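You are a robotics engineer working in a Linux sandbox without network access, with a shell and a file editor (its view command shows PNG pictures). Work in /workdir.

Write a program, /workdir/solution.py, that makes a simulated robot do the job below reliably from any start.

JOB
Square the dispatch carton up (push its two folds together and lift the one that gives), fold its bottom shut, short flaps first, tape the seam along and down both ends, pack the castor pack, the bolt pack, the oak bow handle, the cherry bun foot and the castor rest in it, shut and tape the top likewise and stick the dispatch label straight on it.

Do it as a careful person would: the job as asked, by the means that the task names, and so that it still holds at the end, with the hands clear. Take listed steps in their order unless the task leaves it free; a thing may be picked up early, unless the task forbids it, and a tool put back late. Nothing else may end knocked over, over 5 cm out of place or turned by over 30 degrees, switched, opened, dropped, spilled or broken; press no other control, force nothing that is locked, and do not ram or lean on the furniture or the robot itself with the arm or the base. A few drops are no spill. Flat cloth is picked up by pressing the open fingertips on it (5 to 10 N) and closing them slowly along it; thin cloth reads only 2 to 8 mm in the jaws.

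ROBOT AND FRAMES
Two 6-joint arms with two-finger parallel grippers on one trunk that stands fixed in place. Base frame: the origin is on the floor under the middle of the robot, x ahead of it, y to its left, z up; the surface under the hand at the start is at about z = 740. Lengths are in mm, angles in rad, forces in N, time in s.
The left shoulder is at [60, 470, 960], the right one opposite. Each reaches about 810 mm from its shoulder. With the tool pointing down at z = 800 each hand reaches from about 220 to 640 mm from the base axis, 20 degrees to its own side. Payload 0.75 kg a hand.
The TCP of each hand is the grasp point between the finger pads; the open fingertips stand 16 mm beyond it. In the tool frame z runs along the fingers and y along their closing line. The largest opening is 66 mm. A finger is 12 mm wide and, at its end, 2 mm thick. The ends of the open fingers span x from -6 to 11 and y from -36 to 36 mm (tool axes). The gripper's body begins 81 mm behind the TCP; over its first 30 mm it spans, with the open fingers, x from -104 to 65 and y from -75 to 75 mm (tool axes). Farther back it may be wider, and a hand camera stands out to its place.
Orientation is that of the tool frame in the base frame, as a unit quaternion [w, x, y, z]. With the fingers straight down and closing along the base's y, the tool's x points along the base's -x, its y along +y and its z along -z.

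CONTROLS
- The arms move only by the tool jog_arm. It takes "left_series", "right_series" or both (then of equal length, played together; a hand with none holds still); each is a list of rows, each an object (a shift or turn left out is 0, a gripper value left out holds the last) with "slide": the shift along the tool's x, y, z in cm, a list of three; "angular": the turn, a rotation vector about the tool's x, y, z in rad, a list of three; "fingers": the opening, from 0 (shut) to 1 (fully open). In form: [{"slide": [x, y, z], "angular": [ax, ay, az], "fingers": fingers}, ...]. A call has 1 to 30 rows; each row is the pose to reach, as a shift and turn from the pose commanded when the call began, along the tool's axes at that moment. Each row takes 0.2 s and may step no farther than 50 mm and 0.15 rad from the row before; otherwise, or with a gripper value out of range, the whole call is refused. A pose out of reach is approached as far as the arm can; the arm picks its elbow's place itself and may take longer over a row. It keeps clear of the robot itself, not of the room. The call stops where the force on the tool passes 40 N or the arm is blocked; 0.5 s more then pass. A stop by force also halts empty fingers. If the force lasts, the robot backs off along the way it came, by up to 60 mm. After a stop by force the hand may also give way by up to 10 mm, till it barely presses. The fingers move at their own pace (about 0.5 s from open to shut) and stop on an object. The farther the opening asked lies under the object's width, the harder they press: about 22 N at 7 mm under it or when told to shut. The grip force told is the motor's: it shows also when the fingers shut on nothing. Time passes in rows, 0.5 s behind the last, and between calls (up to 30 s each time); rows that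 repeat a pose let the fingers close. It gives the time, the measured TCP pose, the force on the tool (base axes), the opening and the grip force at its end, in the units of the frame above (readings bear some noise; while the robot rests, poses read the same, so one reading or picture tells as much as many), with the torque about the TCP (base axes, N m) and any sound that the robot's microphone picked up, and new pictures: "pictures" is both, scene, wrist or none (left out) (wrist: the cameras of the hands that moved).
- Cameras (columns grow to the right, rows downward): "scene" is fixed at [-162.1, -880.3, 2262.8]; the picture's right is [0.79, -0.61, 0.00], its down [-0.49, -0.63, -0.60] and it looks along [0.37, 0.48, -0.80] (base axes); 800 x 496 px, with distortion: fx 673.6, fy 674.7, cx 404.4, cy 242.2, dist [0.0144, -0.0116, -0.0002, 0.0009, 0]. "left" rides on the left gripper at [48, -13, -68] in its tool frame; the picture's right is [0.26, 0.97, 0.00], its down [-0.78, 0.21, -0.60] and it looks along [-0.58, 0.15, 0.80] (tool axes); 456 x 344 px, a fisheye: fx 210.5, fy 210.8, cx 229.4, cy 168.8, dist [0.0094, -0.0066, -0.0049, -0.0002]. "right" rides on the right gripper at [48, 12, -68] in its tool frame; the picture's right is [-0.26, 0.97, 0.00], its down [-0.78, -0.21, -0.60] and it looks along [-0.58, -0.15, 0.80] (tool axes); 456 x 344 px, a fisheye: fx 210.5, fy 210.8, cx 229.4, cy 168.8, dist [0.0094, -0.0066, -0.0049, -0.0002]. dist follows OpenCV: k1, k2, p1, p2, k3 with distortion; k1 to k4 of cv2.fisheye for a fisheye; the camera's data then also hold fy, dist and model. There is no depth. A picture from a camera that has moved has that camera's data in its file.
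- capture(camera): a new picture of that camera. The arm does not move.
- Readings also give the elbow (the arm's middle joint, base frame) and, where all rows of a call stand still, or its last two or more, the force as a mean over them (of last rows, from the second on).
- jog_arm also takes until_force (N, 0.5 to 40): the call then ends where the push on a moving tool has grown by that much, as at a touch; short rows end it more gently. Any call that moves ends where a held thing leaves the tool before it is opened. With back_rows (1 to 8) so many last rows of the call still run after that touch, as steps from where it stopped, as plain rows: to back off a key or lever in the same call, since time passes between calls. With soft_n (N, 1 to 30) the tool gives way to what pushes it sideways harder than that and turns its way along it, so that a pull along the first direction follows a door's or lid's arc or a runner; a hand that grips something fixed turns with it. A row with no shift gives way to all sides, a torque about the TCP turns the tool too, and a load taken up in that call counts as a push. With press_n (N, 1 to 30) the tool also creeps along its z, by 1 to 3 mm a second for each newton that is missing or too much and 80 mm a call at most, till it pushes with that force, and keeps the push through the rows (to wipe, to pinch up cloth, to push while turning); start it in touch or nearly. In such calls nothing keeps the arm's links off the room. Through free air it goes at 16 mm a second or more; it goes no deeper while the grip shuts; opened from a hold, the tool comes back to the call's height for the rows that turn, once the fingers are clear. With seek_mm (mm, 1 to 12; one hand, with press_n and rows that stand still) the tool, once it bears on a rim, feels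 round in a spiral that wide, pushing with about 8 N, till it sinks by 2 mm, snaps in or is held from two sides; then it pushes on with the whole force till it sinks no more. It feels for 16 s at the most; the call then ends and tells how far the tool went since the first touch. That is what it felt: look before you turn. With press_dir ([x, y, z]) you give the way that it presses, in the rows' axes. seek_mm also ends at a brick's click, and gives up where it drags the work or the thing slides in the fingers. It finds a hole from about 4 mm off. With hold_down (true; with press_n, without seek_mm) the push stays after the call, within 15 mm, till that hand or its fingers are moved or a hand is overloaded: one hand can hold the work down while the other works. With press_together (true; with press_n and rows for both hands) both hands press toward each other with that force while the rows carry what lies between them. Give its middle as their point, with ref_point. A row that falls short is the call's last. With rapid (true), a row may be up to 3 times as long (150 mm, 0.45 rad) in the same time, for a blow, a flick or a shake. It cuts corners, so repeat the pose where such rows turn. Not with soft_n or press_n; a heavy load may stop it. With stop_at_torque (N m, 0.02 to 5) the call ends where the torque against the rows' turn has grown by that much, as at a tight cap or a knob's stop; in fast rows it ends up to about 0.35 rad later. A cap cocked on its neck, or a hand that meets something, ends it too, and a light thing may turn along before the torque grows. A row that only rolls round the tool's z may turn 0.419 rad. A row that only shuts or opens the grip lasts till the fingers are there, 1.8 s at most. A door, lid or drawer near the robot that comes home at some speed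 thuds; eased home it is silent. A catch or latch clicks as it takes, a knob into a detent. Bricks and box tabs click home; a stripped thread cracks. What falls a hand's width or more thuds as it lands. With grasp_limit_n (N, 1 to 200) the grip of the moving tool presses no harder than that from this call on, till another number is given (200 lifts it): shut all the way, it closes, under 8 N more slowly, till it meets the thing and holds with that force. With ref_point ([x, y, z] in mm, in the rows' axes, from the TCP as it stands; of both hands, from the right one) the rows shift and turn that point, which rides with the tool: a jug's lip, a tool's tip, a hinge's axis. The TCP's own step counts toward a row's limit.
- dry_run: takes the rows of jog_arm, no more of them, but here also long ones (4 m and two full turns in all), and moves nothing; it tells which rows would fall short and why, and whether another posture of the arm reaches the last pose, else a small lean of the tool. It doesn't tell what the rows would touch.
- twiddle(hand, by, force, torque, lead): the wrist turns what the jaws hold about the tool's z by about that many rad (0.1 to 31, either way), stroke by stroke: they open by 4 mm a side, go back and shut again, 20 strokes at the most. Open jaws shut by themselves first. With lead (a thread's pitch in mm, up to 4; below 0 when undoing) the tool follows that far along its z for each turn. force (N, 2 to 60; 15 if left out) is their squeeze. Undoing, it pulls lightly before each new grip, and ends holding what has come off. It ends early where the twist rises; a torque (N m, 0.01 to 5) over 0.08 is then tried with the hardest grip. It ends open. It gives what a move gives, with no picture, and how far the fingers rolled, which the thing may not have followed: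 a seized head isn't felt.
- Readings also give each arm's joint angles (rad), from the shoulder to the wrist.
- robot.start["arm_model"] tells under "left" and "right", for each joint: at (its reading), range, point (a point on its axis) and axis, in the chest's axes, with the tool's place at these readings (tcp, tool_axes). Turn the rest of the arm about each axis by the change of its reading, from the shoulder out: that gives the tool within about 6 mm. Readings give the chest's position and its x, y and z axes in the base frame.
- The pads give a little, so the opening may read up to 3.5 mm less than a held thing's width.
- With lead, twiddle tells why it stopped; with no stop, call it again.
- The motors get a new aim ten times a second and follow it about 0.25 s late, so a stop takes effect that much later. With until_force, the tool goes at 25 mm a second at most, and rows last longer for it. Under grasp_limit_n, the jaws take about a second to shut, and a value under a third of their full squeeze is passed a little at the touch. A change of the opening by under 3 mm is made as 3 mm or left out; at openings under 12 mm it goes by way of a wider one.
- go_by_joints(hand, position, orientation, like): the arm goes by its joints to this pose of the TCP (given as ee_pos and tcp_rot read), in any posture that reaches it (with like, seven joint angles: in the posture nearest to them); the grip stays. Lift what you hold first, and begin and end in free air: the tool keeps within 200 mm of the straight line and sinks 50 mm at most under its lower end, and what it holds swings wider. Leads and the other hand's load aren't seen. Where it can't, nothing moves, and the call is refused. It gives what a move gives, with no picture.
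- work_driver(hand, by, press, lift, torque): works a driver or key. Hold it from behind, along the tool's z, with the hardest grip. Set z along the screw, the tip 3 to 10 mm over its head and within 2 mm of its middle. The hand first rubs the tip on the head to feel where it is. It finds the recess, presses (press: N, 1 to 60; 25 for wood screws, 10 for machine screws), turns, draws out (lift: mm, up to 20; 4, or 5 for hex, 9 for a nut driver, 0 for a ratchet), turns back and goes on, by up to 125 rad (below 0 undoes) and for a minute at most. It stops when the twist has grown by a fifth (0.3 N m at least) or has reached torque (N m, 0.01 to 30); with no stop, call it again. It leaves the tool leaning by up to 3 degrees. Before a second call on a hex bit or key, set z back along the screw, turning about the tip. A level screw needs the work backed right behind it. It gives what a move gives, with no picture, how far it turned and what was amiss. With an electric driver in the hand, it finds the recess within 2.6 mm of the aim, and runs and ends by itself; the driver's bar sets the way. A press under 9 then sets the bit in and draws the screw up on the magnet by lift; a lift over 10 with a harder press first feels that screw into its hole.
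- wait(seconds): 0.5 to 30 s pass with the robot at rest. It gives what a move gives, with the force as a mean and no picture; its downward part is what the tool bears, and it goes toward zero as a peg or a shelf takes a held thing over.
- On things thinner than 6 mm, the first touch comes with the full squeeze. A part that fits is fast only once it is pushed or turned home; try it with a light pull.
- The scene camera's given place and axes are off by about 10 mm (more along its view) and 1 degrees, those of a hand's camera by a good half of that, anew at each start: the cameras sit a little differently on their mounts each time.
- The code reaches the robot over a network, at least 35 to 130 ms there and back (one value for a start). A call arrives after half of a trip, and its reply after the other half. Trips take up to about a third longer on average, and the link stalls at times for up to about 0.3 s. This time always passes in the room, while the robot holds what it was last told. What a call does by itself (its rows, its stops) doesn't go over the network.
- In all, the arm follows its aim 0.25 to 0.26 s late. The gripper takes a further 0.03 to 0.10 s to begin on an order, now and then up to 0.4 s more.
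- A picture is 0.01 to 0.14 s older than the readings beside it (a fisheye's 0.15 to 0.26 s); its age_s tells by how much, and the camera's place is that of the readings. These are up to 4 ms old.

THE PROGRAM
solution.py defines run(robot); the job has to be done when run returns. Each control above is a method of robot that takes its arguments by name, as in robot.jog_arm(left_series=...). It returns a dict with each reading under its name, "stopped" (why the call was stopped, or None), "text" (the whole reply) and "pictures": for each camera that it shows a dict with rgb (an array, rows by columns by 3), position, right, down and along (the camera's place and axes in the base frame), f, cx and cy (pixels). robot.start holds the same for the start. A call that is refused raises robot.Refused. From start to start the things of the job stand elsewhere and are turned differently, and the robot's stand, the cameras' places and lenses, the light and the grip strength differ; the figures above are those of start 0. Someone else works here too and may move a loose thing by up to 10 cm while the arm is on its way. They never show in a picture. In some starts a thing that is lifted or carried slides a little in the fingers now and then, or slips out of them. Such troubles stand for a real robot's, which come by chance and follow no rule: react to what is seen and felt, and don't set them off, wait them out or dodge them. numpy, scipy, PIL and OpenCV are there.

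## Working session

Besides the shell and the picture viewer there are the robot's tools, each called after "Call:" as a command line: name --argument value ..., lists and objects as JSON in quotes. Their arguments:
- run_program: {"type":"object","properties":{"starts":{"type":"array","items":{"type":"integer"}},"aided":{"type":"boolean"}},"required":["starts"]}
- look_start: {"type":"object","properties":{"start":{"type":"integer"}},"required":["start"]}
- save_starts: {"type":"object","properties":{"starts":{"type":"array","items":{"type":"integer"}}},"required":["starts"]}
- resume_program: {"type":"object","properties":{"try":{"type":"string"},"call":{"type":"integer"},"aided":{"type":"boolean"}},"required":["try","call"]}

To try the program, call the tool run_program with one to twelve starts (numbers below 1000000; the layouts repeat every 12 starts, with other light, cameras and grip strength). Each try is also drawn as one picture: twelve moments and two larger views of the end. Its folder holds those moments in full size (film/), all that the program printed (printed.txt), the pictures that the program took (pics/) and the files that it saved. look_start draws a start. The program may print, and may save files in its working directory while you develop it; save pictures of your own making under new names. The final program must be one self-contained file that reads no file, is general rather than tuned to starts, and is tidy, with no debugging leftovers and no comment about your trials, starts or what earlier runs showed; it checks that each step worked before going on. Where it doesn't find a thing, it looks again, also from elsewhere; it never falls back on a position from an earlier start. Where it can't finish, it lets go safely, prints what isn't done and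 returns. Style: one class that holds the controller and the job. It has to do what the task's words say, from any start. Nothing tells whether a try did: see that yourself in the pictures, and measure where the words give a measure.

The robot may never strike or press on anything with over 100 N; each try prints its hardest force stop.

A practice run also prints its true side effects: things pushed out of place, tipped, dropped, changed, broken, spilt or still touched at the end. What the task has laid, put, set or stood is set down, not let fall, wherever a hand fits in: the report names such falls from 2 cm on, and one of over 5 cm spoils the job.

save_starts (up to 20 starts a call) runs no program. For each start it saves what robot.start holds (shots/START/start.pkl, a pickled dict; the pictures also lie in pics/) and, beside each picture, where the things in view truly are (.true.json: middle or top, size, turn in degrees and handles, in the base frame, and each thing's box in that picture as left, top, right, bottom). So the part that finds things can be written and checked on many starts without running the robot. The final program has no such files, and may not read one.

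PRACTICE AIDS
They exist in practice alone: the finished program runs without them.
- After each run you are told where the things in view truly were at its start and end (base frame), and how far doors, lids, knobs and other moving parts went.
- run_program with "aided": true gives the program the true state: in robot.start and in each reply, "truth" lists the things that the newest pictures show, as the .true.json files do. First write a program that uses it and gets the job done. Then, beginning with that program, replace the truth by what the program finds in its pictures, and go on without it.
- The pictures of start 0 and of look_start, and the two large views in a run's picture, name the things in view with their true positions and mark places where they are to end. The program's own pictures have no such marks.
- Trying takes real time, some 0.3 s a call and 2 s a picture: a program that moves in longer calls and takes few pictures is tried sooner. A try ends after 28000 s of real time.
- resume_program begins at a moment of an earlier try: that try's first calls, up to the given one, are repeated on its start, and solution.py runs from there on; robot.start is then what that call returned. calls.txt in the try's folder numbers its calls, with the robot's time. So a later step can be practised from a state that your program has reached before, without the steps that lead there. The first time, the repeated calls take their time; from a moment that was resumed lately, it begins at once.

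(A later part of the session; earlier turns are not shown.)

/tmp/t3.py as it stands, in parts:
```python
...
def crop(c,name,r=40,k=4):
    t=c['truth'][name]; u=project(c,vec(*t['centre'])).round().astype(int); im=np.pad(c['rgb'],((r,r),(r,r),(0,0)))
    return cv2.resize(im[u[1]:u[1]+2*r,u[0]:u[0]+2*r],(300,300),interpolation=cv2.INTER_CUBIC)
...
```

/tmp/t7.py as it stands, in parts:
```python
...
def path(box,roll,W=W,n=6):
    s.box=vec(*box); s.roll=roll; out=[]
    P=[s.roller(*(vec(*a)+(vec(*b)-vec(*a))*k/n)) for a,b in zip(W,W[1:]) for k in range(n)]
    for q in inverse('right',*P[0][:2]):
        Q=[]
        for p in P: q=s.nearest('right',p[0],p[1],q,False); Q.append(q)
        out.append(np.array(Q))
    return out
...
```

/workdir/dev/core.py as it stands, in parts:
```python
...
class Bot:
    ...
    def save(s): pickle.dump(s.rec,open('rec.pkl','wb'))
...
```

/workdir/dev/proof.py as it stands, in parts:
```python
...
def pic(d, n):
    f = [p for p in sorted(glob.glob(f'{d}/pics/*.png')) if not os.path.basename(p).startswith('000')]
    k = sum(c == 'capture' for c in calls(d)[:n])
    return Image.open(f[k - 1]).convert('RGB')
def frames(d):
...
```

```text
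truly, at the start (base frame, mm): castor pack middle [464.0, 357.0, 757.0], turned 163.0 degrees; dispatch carton inside top [342.0, 64.0, 828.0], turned -89.0 degrees; bolt pack middle [363.0, 249.0, 755.0], turned 115.0 degrees; oak bow handle middle [298.0, 413.0, 755.0], turned -171.0 degrees; cherry bun foot middle [489.0, 244.0, 759.0], turned -170.0 degrees; castor rest middle [571.0, 243.0, 749.0], turned 67.0 degrees; dispatch label middle [606.0, -395.0, 815.0], turned -95.0 degrees; dispatch carton back bottom flap middle [295.0, -107.0, 752.0], turned to 0.0 degrees (shut 90.0, open 0.0); dispatch carton front bottom flap middle [292.0, 63.0, 742.0], turned to 0.0 degrees (shut 90.0, open 0.0); dispatch carton left bottom flap middle [296.0, 98.0, 749.0], turned to 0.0 degrees (shut 90.0, open 0.0); dispatch carton back wall middle [389.0, -105.0, 752.0], turned to 178.0 degrees (shut 90.0, open 0.0); dispatch carton right bottom flap middle [299.0, -142.0, 745.0], turned to -0.0 degrees (shut 90.0, open 0.0); dispatch carton left wall middle [386.0, 100.0, 749.0], turned to 2.0 degrees (shut 90.0, open 0.0); dispatch carton right wall middle [389.0, -141.0, 745.0], turned to 2.0 degrees (shut 90.0, open 0.0); dispatch carton back top flap middle [482.0, -104.0, 752.0], turned to 0.0 degrees (shut 90.0, open 0.0); dispatch carton front top flap middle [480.0, 66.0, 742.0], turned to 0.0 degrees (shut 90.0, open 0.0)
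truly, at the end (base frame, mm): dispatch label middle [379.0, -82.0, 845.0], turned 46.0 degrees; dispatch carton back top flap middle [380.0, -81.0, 843.0], turned to 90.2 degrees (shut 90.0, open 0.0); dispatch carton front top flap middle [440.0, -18.0, 843.0], turned to 90.2 degrees (shut 90.0, open 0.0); dispatch carton left top flap middle [355.0, 6.0, 839.0], turned to 89.9 degrees (shut 90.0, open 0.0); dispatch carton right top flap middle [465.0, -106.0, 839.0], turned to 89.9 degrees (shut 90.0, open 0.0); dispatch carton back wall middle [349.0, -112.0, 792.0], turned to 90.9 degrees (shut 90.0, open 0.0); dispatch carton left wall middle [324.0, 37.0, 792.0], turned to 89.1 degrees (shut 90.0, open 0.0); dispatch carton right wall middle [496.0, -137.0, 792.0], turned to 89.1 degrees (shut 90.0, open 0.0); red tape gun middle [385.0, -320.0, 769.0], turned -9.0 degrees; label feeder middle [632.0, -397.0, 777.0], turned -95.0 degrees; leaflet middle [766.0, -96.0, 873.0], turned -89.0 degrees
truly, parts that move: dispatch carton back bottom flap turns from 90 (shut) to 0 (open) degrees: 0 at the start, 0 to 90.3 on the way, 90 at the end; dispatch carton front bottom flap turns from 90 (shut) to 0 (open) degrees: 0 at the start, -0.9 to 90.3 on the way, 90 at the end; dispatch carton left bottom flap turns from 90 (shut) to 0 (open) degrees: 0 at the start, 0 to 148.4 on the way, 89.7 at the end; dispatch carton back wall turns from 90 (shut) to 0 (open) degrees: 178 at the start, 45 to 178 on the way, 90.9 at the end; dispatch carton right bottom flap turns from 90 (shut) to 0 (open) degrees: -0 at the start, -0 to 147.7 on the way, 89.7 at the end; dispatch carton left wall turns from 90 (shut) to 0 (open) degrees: 2 at the start, 2 to 135 on the way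, 89.1 at the end; dispatch carton right wall turns from 90 (shut) to 0 (open) degrees: 2 at the start, 2 to 135 on the way, 89.1 at the end; dispatch carton back top flap turns from 90 (shut) to 0 (open) degrees: 0 at the start, -1.5 to 90.3 on the way, 90.2 at the end
Setback at 414 s: a move ended early: stopped in row 6 (left hand): the held thing left the tool; the commanded pose is now the measured one.
Setback at 445 s: the bolt pack was not gripped properly.
The carton is packed, taped and labelled.

start 188: the program ran to its end; ended at 795 s after 397 calls; force stops 0; side effects: none; picture: runs/130_start188/film.png
truly, at the start (base frame, mm): dispatch carton middle [440.0, 41.0, 742.0], turned -77.0 degrees; castor pack middle [655.0, 288.0, 757.0], turned 87.0 degrees; dispatch carton inside top [396.0, 31.0, 828.0], turned -77.0 degrees; bolt pack middle [538.0, 231.0, 755.0], turned -165.0 degrees; oak bow handle middle [416.0, 266.0, 755.0], turned 16.0 degrees; cherry bun foot middle [507.0, 446.0, 759.0], turned 22.0 degrees; castor rest middle [401.0, 347.0, 749.0], turned -48.0 degrees; dispatch label middle [547.0, -513.0, 815.0], turned -88.0 degrees; dispatch carton front bottom flap middle [348.0, 20.0, 742.0], turned to 0.0 degrees (shut 90.0, open 0.0); dispatch carton left bottom flap middle [344.0, 55.0, 749.0], turned to 0.0 degrees (shut 90.0, open 0.0); dispatch carton back bottom flap middle [387.0, -146.0, 752.0], turned to 0.0 degrees (shut 90.0, open 0.0); dispatch carton right bottom flap middle [398.0, -179.0, 745.0], turned to -0.0 degrees (shut 90.0, open 0.0); dispatch carton left wall middle [432.0, 75.0, 749.0], turned to 2.0 degrees (shut 90.0, open 0.0); dispatch carton back wall middle [478.0, -124.0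, 752.0], turned to 178.0 degrees (shut 90.0, open 0.0); dispatch carton left top flap middle [520.0, 96.0, 749.0], turned to 0.0 degrees (shut 90.0, open 0.0); dispatch carton front top flap middle [531.0, 62.0, 742.0], turned to 0.0 degrees (shut 90.0, open 0.0)
truly, at the end (base frame, mm): dispatch carton middle [467.0, 10.0, 792.0], turned -45.0 degrees; dispatch label middle [372.0, -81.0, 845.0], turned 45.0 degrees; dispatch carton back top flap middle [374.0, -82.0, 843.0], turned to 90.2 degrees (shut 90.0, open 0.0); dispatch carton front top flap middle [436.0, -20.0, 843.0], turned to 90.2 degrees (shut 90.0, open 0.0); dispatch carton left top flap middle [350.0, 5.0, 839.0], turned to 89.9 degrees (shut 90.0, open 0.0); dispatch carton right top flap middle [460.0, -107.0, 839.0], turned to 89.9 degrees (shut 90.0, open 0.0); dispatch carton back wall middle [343.0, -112.0, 792.0], turned to 90.2 degrees (shut 90.0, open 0.0); dispatch carton left wall middle [319.0, 35.0, 792.0], turned to 89.8 degrees (shut 90.0, open 0.0); dispatch carton right wall middle [491.0, -138.0, 792.0], turned to 89.8 degrees (shut 90.0, open 0.0); red tape gun middle [554.0, -340.0, 769.0], turned -3.0 degrees; label feeder middle [573.0, -512.0, 777.0], turned -88.0 degrees
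truly, parts that move: dispatch carton front bottom flap turns from 90 (shut) to 0 (open) degrees: 0 at the start, -0.2 to 90.3 on the way, 90 at the end; dispatch carton left bottom flap turns from 90 (shut) to 0 (open) degrees: 0 at the start, 0 to 147.4 on the way, 89.7 at the end; dispatch carton back bottom flap turns from 90 (shut) to 0 (open) degrees: 0 at the start, 0 to 90.3 on the way, 90 at the end; dispatch carton right bottom flap turns from 90 (shut) to 0 (open) degrees: -0 at the start, -0.4 to 147.3 on the way, 89.7 at the end; dispatch carton left wall turns from 90 (shut) to 0 (open) degrees: 2 at the start, 2 to 135 on the way, 89.8 at the end; dispatch carton back wall turns from 90 (shut) to 0 (open) degrees: 178 at the start, 45 to 178 on the way, 90.2 at the end; dispatch carton left top flap turns from 90 (shut) to 0 (open) degrees: 0 at the start, 0 to 145.8 on the way, 89.9 at the end; dispatch carton front top flap turns from 90 (shut) to 0 (open) degrees: 0 at the start, 0 to 90.3 on the way, 90.2 at the end
The carton is packed, taped and labelled.

start 189: the program ran to its end; ended at 827 s after 424 calls; force stops 0; side effects: none; picture: runs/130_start189/film.png
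truly, at the start (base frame, mm): dispatch carton middle [488.0, 70.0, 742.0], turned -92.0 degrees; castor pack middle [703.0, 250.0, 757.0], turned 24.0 degrees; dispatch carton inside top [444.0, 72.0, 828.0], turned -92.0 degrees; bolt pack middle [426.0, 306.0, 755.0], turned 176.0 degrees; oak bow handle middle [503.0, 432.0, 755.0], turned -30.0 degrees; cherry bun foot middle [686.0, 160.0, 759.0], turned 110.0 degrees; castor rest middle [582.0, 293.0, 749.0], turned 8.0 degrees; dispatch label middle [738.0, -459.0, 815.0], turned -74.0 degrees; dispatch carton back bottom flap middle [389.0, -96.0, 752.0], turned to 0.0 degrees (shut 90.0, open 0.0); dispatch carton right bottom flap middle [392.0, -132.0, 745.0], turned to -0.0 degrees (shut 90.0, open 0.0); dispatch carton back wall middle [483.0, -99.0, 752.0], turned to 178.0 degrees (shut 90.0, open 0.0); dispatch carton right wall middle [482.0, -135.0, 745.0], turned to 2.0 degrees (shut 90.0, open 0.0); dispatch carton front bottom flap middle [395.0, 73.0, 742.0], turned to 0.0 degrees (shut 90.0, open 0.0); dispatch carton left bottom flap middle [400.0, 108.0, 749.0], turned to 0.0 degrees (shut 90.0, open 0.0); dispatch carton left wall middle [489.0, 106.0, 749.0], turned to 2.0 degrees (shut 90.0, open 0.0); dispatch carton back top flap middle [577.0, -102.0, 752.0], turned to 0.0 degrees (shut 90.0, open 0.0)
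truly, at the end (base frame, mm): dispatch carton middle [479.0, 8.0, 792.0], turned -45.0 degrees; dispatch label middle [389.0, -85.0, 845.0], turned 44.0 degrees; dispatch carton back top flap middle [389.0, -87.0, 843.0], turned to 90.2 degrees (shut 90.0, open 0.0); dispatch carton left top flap middle [364.0, 2.0, 839.0], turned to 89.9 degrees (shut 90.0, open 0.0); dispatch carton front top flap middle [449.0, -22.0, 843.0], turned to 90.2 degrees (shut 90.0, open 0.0); dispatch carton right top flap middle [474.0, -111.0, 839.0], turned to 89.9 degrees (shut 90.0, open 0.0); dispatch carton back wall middle [359.0, -117.0, 792.0], turned to 91.4 degrees (shut 90.0, open 0.0); dispatch carton left wall middle [333.0, 32.0, 792.0], turned to 88.6 degrees (shut 90.0, open 0.0); dispatch carton right wall middle [505.0, -141.0, 792.0], turned to 88.6 degrees (shut 90.0, open 0.0); red tape gun middle [660.0, -291.0, 769.0], turned 0.0 degrees
truly, parts that move: dispatch carton back bottom flap turns from 90 (shut) to 0 (open) degrees: 0 at the start, 0 to 90.3 on the way, 90 at the end; dispatch carton right bottom flap turns from 90 (shut) to 0 (open) degrees: -0 at the start, -0 to 147.4 on the way, 89.7 at the end; dispatch carton back wall turns from 90 (shut) to 0 (open) degrees: 178 at the start, 45 to 178 on the way, 91.4 at the end; dispatch carton right wall turns from 90 (shut) to 0 (open) degrees: 2 at the start, 2 to 135 on the way, 88.6 at the end; dispatch carton front bottom flap turns from 90 (shut) to 0 (open) degrees: 0 at the start, 0 to 90.3 on the way, 90 at the end; dispatch carton left bottom flap turns from 90 (shut) to 0 (open) degrees: 0 at the start, 0 to 147.8 on the way, 89.7 at the end; dispatch carton left wall turns from 90 (shut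) to 0 (open) degrees: 2 at the start, 2 to 135 on the way, 88.6 at the end; dispatch carton back top flap turns from 90 (shut) to 0 (open) degrees: 0 at the start, -1.5 to 90.3 on the way, 90.2 at the end
Setback at 433 s: a finger came down on the bolt pack.
The carton is packed, taped and labelled.
```

```bash
cd /workdir; cat dev/proof.py; python3 dev/proof.py /tmp/pa.png runs/130_start18[0-3]; python3 dev/proof.py /tmp/pb.png runs/130_start18[4-7]; python3 dev/proof.py /tmp/pc.png runs/130_start18[89] runs/130_start16[03]; ls runs/130_start185 runs/130_start185/film
```

```text
import sys, glob, os, re
from PIL import Image, ImageDraw
def calls(d):
    return [l.split()[3] for l in open(d+'/calls.txt')]
def pic(d, n):
    f = [p for p in sorted(glob.glob(f'{d}/pics/*.png')) if not os.path.basename(p).startswith('000')]
    k = sum(c == 'capture' for c in calls(d)[:n])
    return Image.open(f[k - 1]).convert('RGB')
def frames(d):
    c = calls(d)
    s = ''.join({'capture': 'c', 'jog_arm': 'j', 'wait': 'w'}.get(k, 'o') for k in c)
    waits = [i for i, k in enumerate(s) if k == 'w']
    bare = [m for m in re.finditer(r'cc[jo]{1,3}cc[jo]{1,3}c[jo]', s) if m.start() > waits[2]]
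    out = []
    first = [m for m in bare if m.start() < waits[-2]][0]
    last = [m for m in bare if m.start() > waits[-1]][0]
    caps = lambda m: [m.start() + i + 1 for i, k in enumerate(m.group()) if k == 'c']
    pre = [i + 1 for i, k in enumerate(s[:waits[-2]]) if k == 'c']
    end = [i + 1 for i, k in enumerate(s) if k == 'c']
    return caps(first)[2:4] + [pre[-1]] + caps(last)[2:4] + [end[-1]]
if __name__ == '__main__':
    ds = sys.argv[2:]
    W, H = 304, 229
    M = Image.new('RGB', (6 * W, len(ds) * H))
    for r, d in enumerate(ds):
        for k, n in enumerate(frames(d)):
            im = pic(d, n).crop((38, 0, 418, 286)).resize((W, H), Image.LANCZOS)
            ImageDraw.Draw(im).text((3, 3), f'{d[-7:]} #{n}', fill=(255, 255, 0))
            M.paste(im, (k * W, r * H))
    M.save(sys.argv[1])
runs/130_start185:
calls.txt
film
film.png
pics
printed.txt
solution.py

runs/130_start185/film:
00_0s.png
01_27s.png
02_64s.png
03_102s.png
04_141s.png
05_214s.png
06_264s.png
07_387s.png
08_481s.png
09_595s.png
10_822s.png
11_900s.png
```

View /tmp/pa.png

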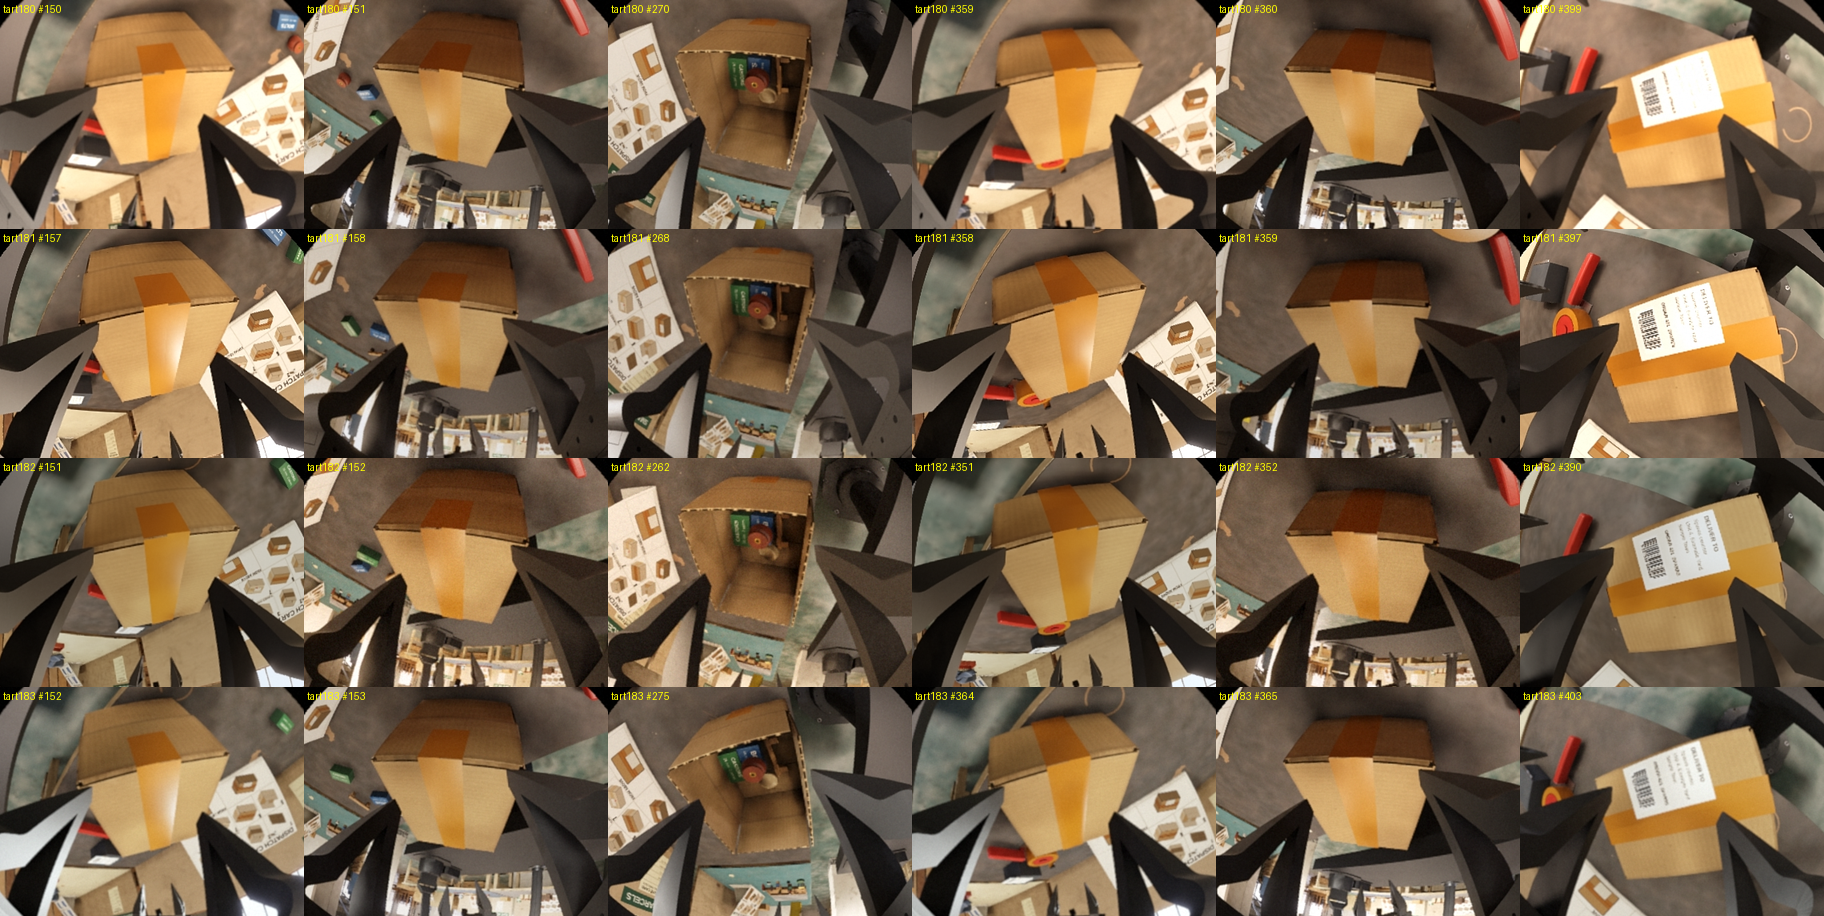

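View /tmp/pb.png

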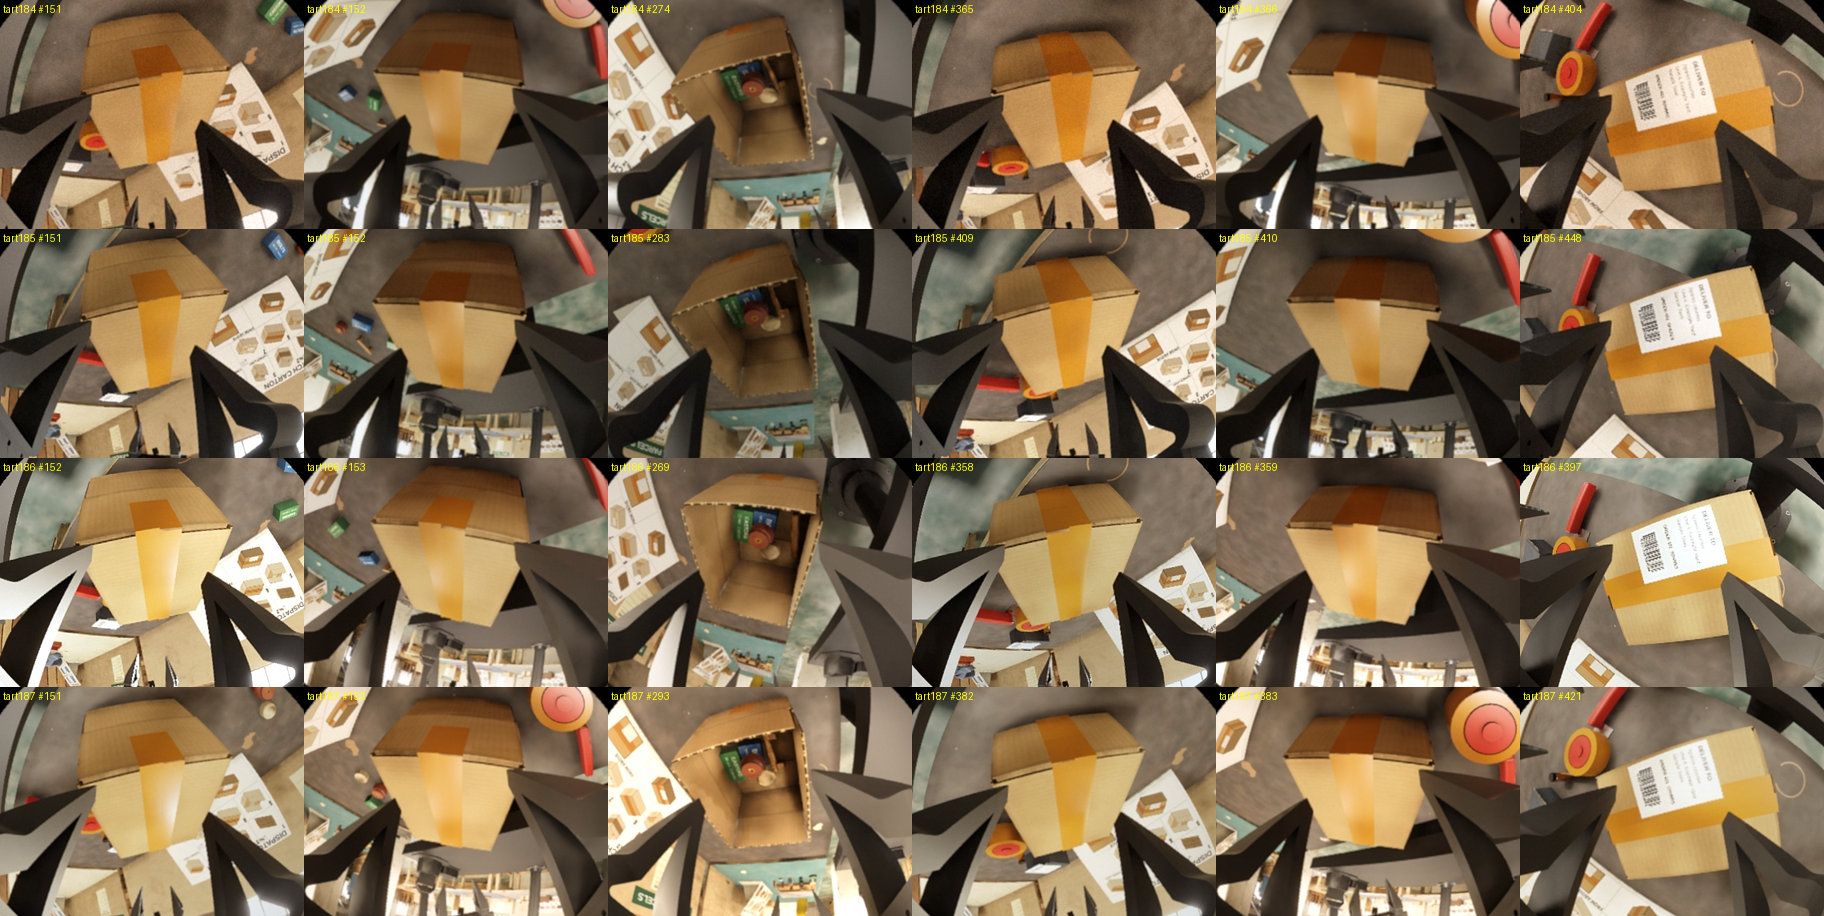

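View /tmp/pc.png

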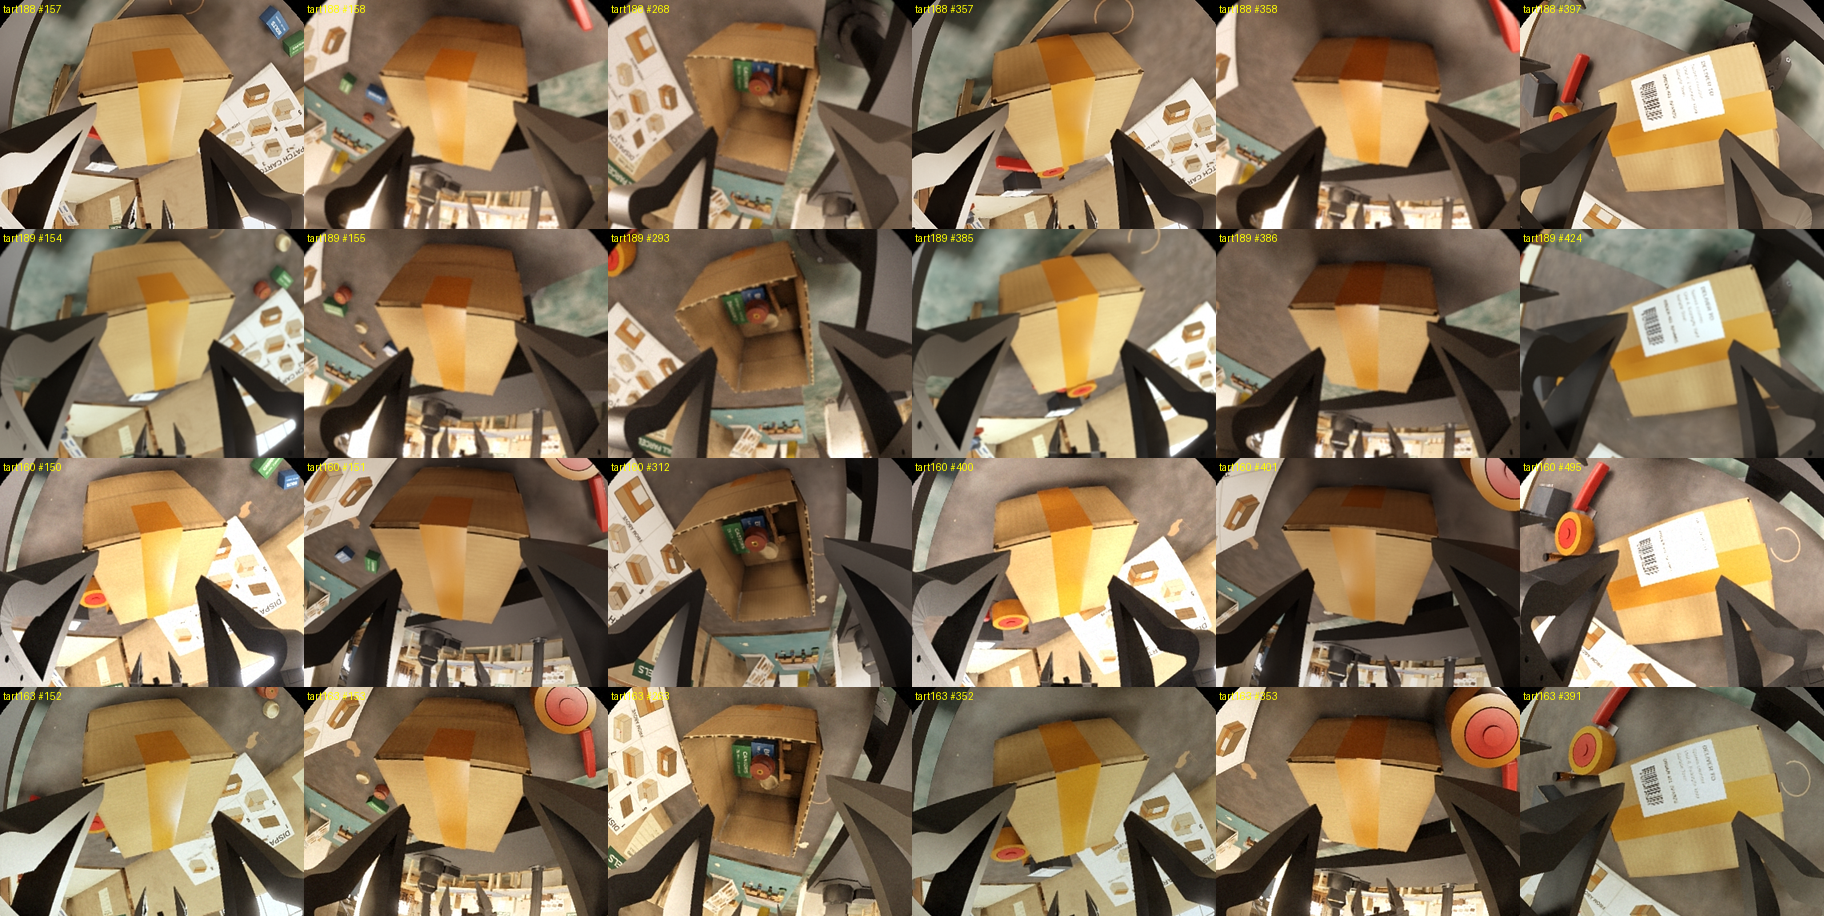

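Call:
run_program --starts '[190,191]'

```text
start 190: the program ran to its end; ended at 778 s after 392 calls; force stops 0; side effects: none; picture: runs/131_start190/film.png
truly, at the start (base frame, mm): dispatch carton middle [440.0, 40.0, 742.0], turned -90.0 degrees; castor pack middle [640.0, 226.0, 757.0], turned 125.0 degrees; dispatch carton inside top [395.0, 40.0, 828.0], turned -90.0 degrees; bolt pack middle [482.0, 369.0, 755.0], turned -172.0 degrees; oak bow handle middle [429.0, 223.0, 755.0], turned -171.0 degrees; cherry bun foot middle [325.0, 225.0, 759.0], turned -90.0 degrees; castor rest middle [356.0, 353.0, 749.0], turned -173.0 degrees; dispatch label middle [525.0, -490.0, 815.0], turned -90.0 degrees; dispatch carton back bottom flap middle [346.0, -130.0, 752.0], turned to 0.0 degrees (shut 90.0, open 0.0); dispatch carton back wall middle [440.0, -130.0, 752.0], turned to 178.0 degrees (shut 90.0, open 0.0); dispatch carton front bottom flap middle [346.0, 40.0, 742.0], turned to 0.0 degrees (shut 90.0, open 0.0); dispatch carton left bottom flap middle [350.0, 75.0, 749.0], turned to 0.0 degrees (shut 90.0, open 0.0); dispatch carton left wall middle [440.0, 75.0, 749.0], turned to 2.0 degrees (shut 90.0, open 0.0); dispatch carton back top flap middle [534.0, -130.0, 752.0], turned to 0.0 degrees (shut 90.0, open 0.0); dispatch carton front top flap middle [534.0, 40.0, 742.0], turned to 0.0 degrees (shut 90.0, open 0.0); dispatch carton left top flap middle [530.0, 75.0, 749.0], turned to 0.0 degrees (shut 90.0, open 0.0)
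truly, at the end (base frame, mm): dispatch carton middle [467.0, 17.0, 792.0], turned -45.0 degrees; dispatch label middle [376.0, -75.0, 845.0], turned 46.0 degrees; dispatch carton back top flap middle [377.0, -78.0, 843.0], turned to 90.2 degrees (shut 90.0, open 0.0); dispatch carton left top flap middle [352.0, 11.0, 839.0], turned to 89.9 degrees (shut 90.0, open 0.0); dispatch carton front top flap middle [436.0, -13.0, 843.0], turned to 90.2 degrees (shut 90.0, open 0.0); dispatch carton right top flap middle [461.0, -102.0, 839.0], turned to 89.9 degrees (shut 90.0, open 0.0); dispatch carton back wall middle [346.0, -108.0, 792.0], turned to 91.3 degrees (shut 90.0, open 0.0); dispatch carton left wall middle [320.0, 41.0, 792.0], turned to 88.7 degrees (shut 90.0, open 0.0); dispatch carton right wall middle [492.0, -132.0, 792.0], turned to 88.7 degrees (shut 90.0, open 0.0); red tape gun middle [440.0, -351.0, 769.0], turned -7.0 degrees; label feeder middle [551.0, -490.0, 777.0], turned -90.0 degrees; leaflet middle [799.0, -50.0, 873.0], turned -90.0 degrees
truly, parts that move: dispatch carton back bottom flap turns from 90 (shut) to 0 (open) degrees: 0 at the start, 0 to 90.3 on the way, 90 at the end; dispatch carton back wall turns from 90 (shut) to 0 (open) degrees: 178 at the start, 45 to 178 on the way, 91.3 at the end; dispatch carton front bottom flap turns from 90 (shut) to 0 (open) degrees: 0 at the start, -0.3 to 90.3 on the way, 90 at the end; dispatch carton left bottom flap turns from 90 (shut) to 0 (open) degrees: 0 at the start, 0 to 147.8 on the way, 89.7 at the end; dispatch carton left wall turns from 90 (shut) to 0 (open) degrees: 2 at the start, 2 to 135 on the way, 88.7 at the end; dispatch carton back top flap turns from 90 (shut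) to 0 (open) degrees: 0 at the start, -1.5 to 90.3 on the way, 90.2 at the end; dispatch carton front top flap turns from 90 (shut) to 0 (open) degrees: 0 at the start, 0 to 90.3 on the way, 90.2 at the end; dispatch carton left top flap turns from 90 (shut) to 0 (open) degrees: 0 at the start, 0 to 147 on the way, 89.9 at the end
The carton is packed, taped and labelled.

start 191: the program ran to its end; ended at 839 s after 426 calls; force stops 0; side effects: none; picture: runs/131_start191/film.png
truly, at the start (base frame, mm): dispatch carton middle [474.0, 10.0, 742.0], turned -102.0 degrees; castor pack middle [683.0, 342.0, 757.0], turned -152.0 degrees; dispatch carton inside top [430.0, 19.0, 828.0], turned -102.0 degrees; bolt pack middle [466.0, 283.0, 755.0], turned -44.0 degrees; oak bow handle middle [673.0, 146.0, 755.0], turned -48.0 degrees; cherry bun foot middle [538.0, 418.0, 759.0], turned 165.0 degrees; castor rest middle [366.0, 281.0, 749.0], turned -48.0 degrees; dispatch label middle [444.0, -547.0, 815.0], turned -63.0 degrees; dispatch carton back bottom flap middle [347.0, -137.0, 752.0], turned to 0.0 degrees (shut 90.0, open 0.0); dispatch carton front bottom flap middle [382.0, 29.0, 742.0], turned to 0.0 degrees (shut 90.0, open 0.0); dispatch carton right bottom flap middle [344.0, -173.0, 745.0], turned to -0.0 degrees (shut 90.0, open 0.0); dispatch carton left bottom flap middle [393.0, 62.0, 749.0], turned to 0.0 degrees (shut 90.0, open 0.0); dispatch carton back wall middle [439.0, -157.0, 752.0], turned to 178.0 degrees (shut 90.0, open 0.0); dispatch carton right wall middle [432.0, -191.0, 745.0], turned to 2.0 degrees (shut 90.0, open 0.0); dispatch carton left wall middle [481.0, 44.0, 749.0], turned to 2.0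 degrees (shut 90.0, open 0.0); dispatch carton back top flap middle [531.0, -176.0, 752.0], turned to 0.0 degrees (shut 90.0, open 0.0)
truly, at the end (base frame, mm): dispatch label middle [388.0, -86.0, 845.0], turned 44.0 degrees; dispatch carton back top flap middle [385.0, -81.0, 843.0], turned to 90.2 degrees (shut 90.0, open 0.0); dispatch carton left top flap middle [363.0, 5.0, 839.0], turned to 89.9 degrees (shut 90.0, open 0.0); dispatch carton front top flap middle [450.0, -23.0, 843.0], turned to 90.2 degrees (shut 90.0, open 0.0); dispatch carton right top flap middle [471.0, -109.0, 839.0], turned to 89.9 degrees (shut 90.0, open 0.0); dispatch carton back wall middle [353.0, -110.0, 792.0], turned to 89.3 degrees (shut 90.0, open 0.0); dispatch carton left wall middle [334.0, 37.0, 792.0], turned to 90.7 degrees (shut 90.0, open 0.0); dispatch carton right wall middle [500.0, -141.0, 792.0], turned to 90.7 degrees (shut 90.0, open 0.0); red tape gun middle [540.0, -317.0, 769.0], turned -8.0 degrees; label feeder middle [467.0, -535.0, 777.0], turned -63.0 degrees
truly, parts that move: dispatch carton back bottom flap turns from 90 (shut) to 0 (open) degrees: 0 at the start, 0 to 90.4 on the way, 90 at the end; dispatch carton front bottom flap turns from 90 (shut) to 0 (open) degrees: 0 at the start, -0.2 to 90.4 on the way, 90 at the end; dispatch carton right bottom flap turns from 90 (shut) to 0 (open) degrees: -0 at the start, -0 to 147.3 on the way, 89.7 at the end; dispatch carton left bottom flap turns from 90 (shut) to 0 (open) degrees: 0 at the start, 0 to 147.7 on the way, 89.7 at the end; dispatch carton back wall turns from 90 (shut) to 0 (open) degrees: 178 at the start, 45 to 178 on the way, 89.3 at the end; dispatch carton right wall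 turns from 90 (shut) to 0 (open) degrees: 2 at the start, 2 to 135 on the way, 90.7 at the end; dispatch carton left wall turns from 90 (shut) to 0 (open) degrees: 2 at the start, 2 to 135 on the way, 90.7 at the end; dispatch carton back top flap turns from 90 (shut) to 0 (open) degrees: 0 at the start, -1.6 to 90.3 on the way, 90.2 at the end
Setback at 485 s: the oak bow handle is out of reach.
The carton is packed, taped and labelled.
```

```bash
cd /workdir; python3 - <<'E'
import sys,glob
sys.path.insert(0,'dev'); import proof as P
from PIL import Image, ImageDraw
ds=sorted(glob.glob('runs/130_start18*'))+sorted(glob.glob('runs/*_start19[01]'))+sorted(glob.glob('runs/130_start16*'))
M=Image.new('RGB',(5*360,3*330))
for i,d in enumerate(ds):
    try: im=P.pic(d,P.frames(d)[2]).crop((165,45,285,155)).resize((360,330),Image.LANCZOS).point(lambda v:int(255*(v/255)**0.65))
    except Exception as e: print(d,e); continue
    ImageDraw.Draw(im).text((3,3),d[-3:],fill=(255,255,0)); M.paste(im,(i%5*360,i//5*330))
M.save('/tmp/items.png')
E
python3 dev/proof.py /tmp/pd.png runs/*_start19[01]
cmp solution.py keep/final_v9.py && echo same; grep -nE "self\.P\(|show|truth|open\(|pickle|imwrite|\.save\(|start [0-9]|trial|debug|TODO|sleep" solution.py; grep -n "^import\|^from\|^class\|^def run\|print(" solution.py; wc -l solution.py; sed -n 1,22p solution.py
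```

```text
same
852:        """The camera's pose as the flat carton shows it, in the carton's frame."""
975:        """Bring what is known of the carton into line with pictures; tells whether they show it."""
1505:        """How many spots along the seam and down both ends show in a picture, but not the tape's colour."""
2:from contextlib import suppress
3:from typing import NamedTuple
5:import cv2
6:import numpy as np
7:from scipy.ndimage import gaussian_filter, map_coordinates
8:from scipy.optimize import least_squares
9:from scipy.spatial.transform import Rotation
345:class Item(NamedTuple):
459:class Trouble(Exception):
463:class CartonJob:
768:        print(f"Setback at {self.now['t']:.0f} s: {trouble}.")
1923:        print(f"Not done: {'; '.join(self.flaws)}." if self.flaws else "The carton is packed, taped and labelled.")
1926:def run(robot):
1927 solution.py
"""Square up, tape, pack, close and label a dispatch carton with two soft arms."""
from contextlib import suppress
from typing import NamedTuple

import cv2
import numpy as np
from scipy.ndimage import gaussian_filter, map_coordinates
from scipy.optimize import least_squares
from scipy.spatial.transform import Rotation


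# ---------------------------------------------------------------- geometry (mm, degrees)

def vec(*a):
    return np.array(a, float)


def norm(v):
    return float(np.linalg.norm(v))


def unit(v):
```

View /tmp/items.png

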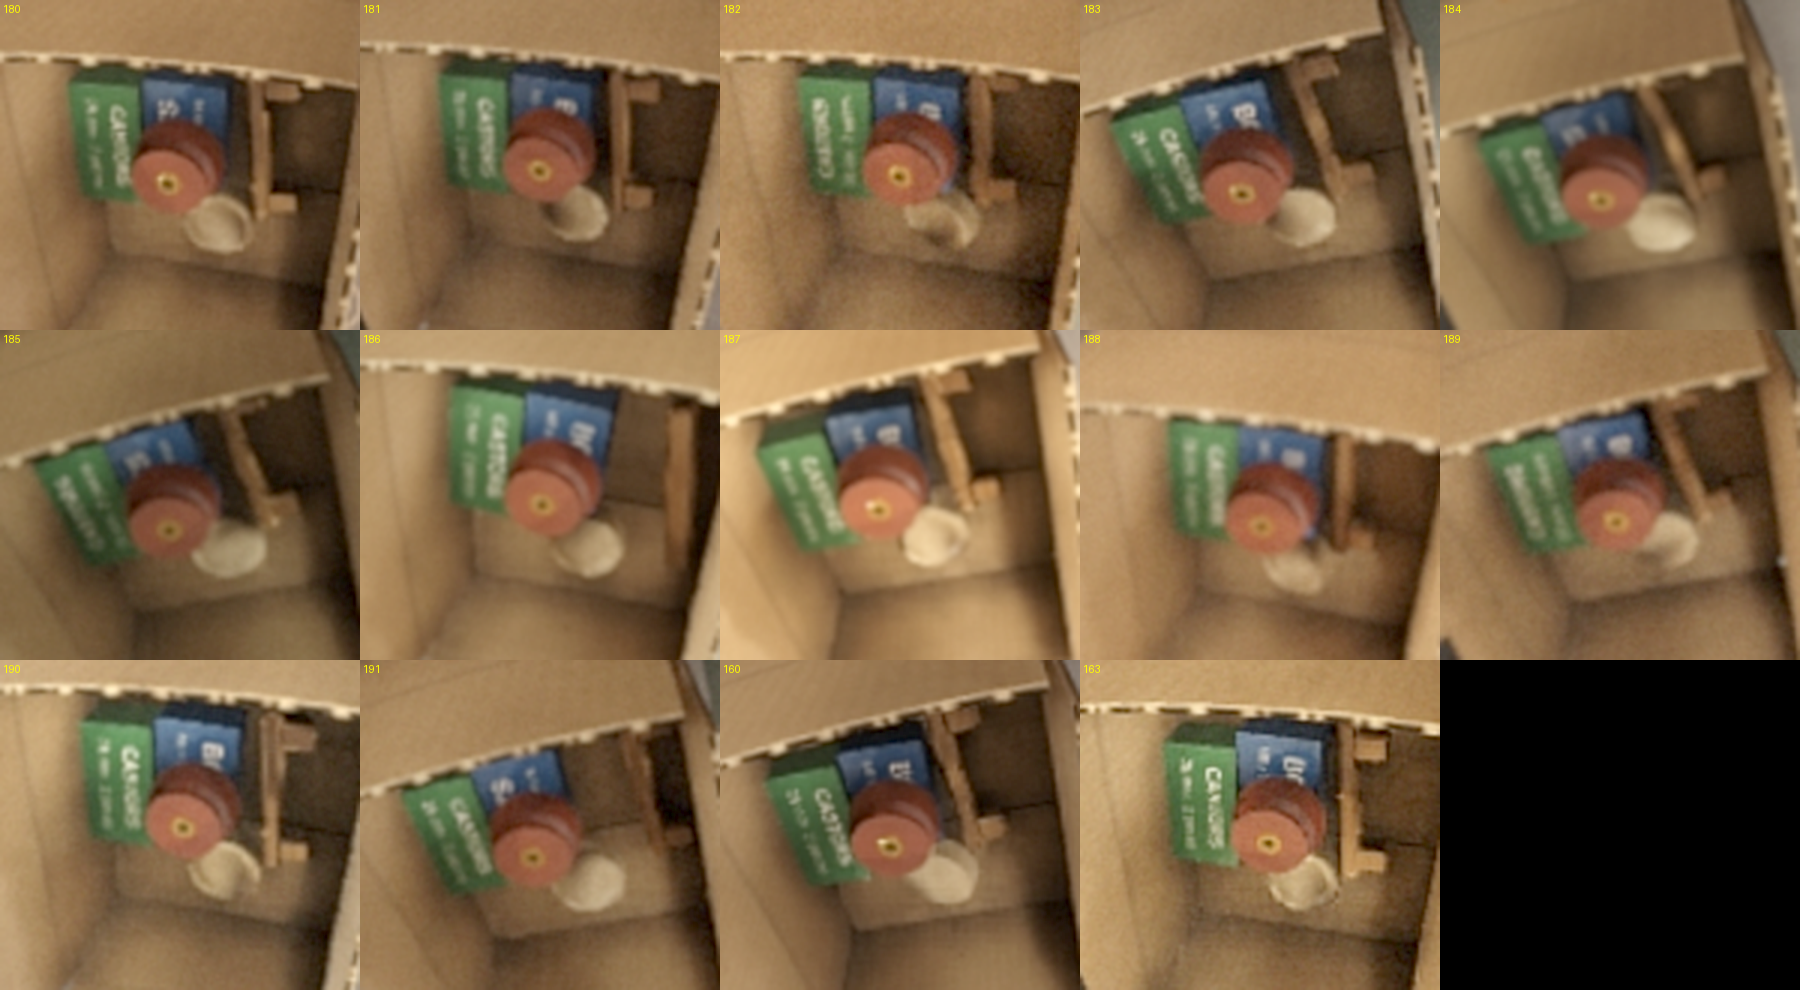

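View /tmp/pd.png

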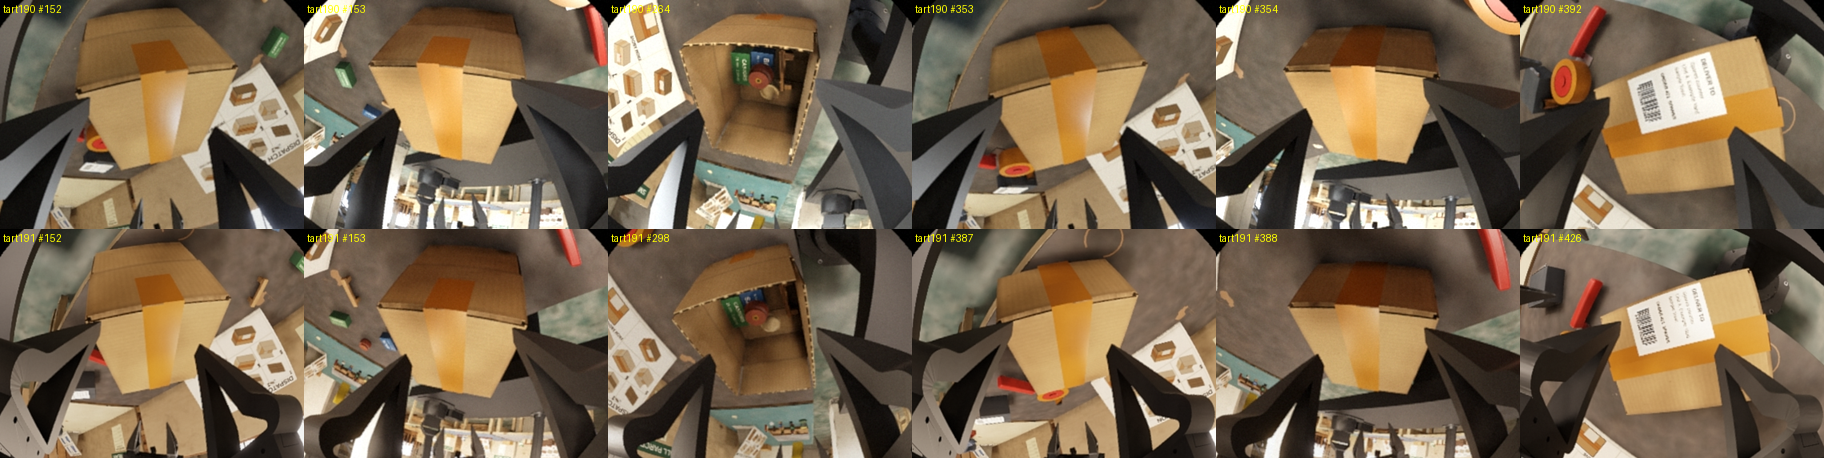

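```bash
cd /workdir; cmp solution.py keep/final_v9.py && cmp solution.py runs/131_start191/solution.py && cmp solution.py runs/130_start182/solution.py && echo same; for s in runs/130_start18[2-9] runs/131_start19[01]; do echo $s; cat $s/printed.txt; done
```

```text
same
runs/130_start182
The carton is packed, taped and labelled.
runs/130_start183
Setback at 495 s: the castor rest is not where it was.
The carton is packed, taped and labelled.
runs/130_start184
Setback at 491 s: the castor rest is not where it was.
The carton is packed, taped and labelled.
runs/130_start185
Setback at 427 s: the bolt pack was not gripped properly.
Setback at 684 s: a move ended early: stopped in row 20 (right hand): the held thing left the tool; the commanded pose is now the measured one.
The carton is packed, taped and labelled.
runs/130_start186
The carton is packed, taped and labelled.
runs/130_start187
Setback at 414 s: a move ended early: stopped in row 6 (left hand): the held thing left the tool; the commanded pose is now the measured one.
Setback at 445 s: the bolt pack was not gripped properly.
The carton is packed, taped and labelled.
runs/130_start188
The carton is packed, taped and labelled.
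runs/130_start189
Setback at 433 s: a finger came down on the bolt pack.
The carton is packed, taped and labelled.
runs/131_start190
The carton is packed, taped and labelled.
runs/131_start191
Setback at 485 s: the oak bow handle is out of reach.
The carton is packed, taped and labelled.
```

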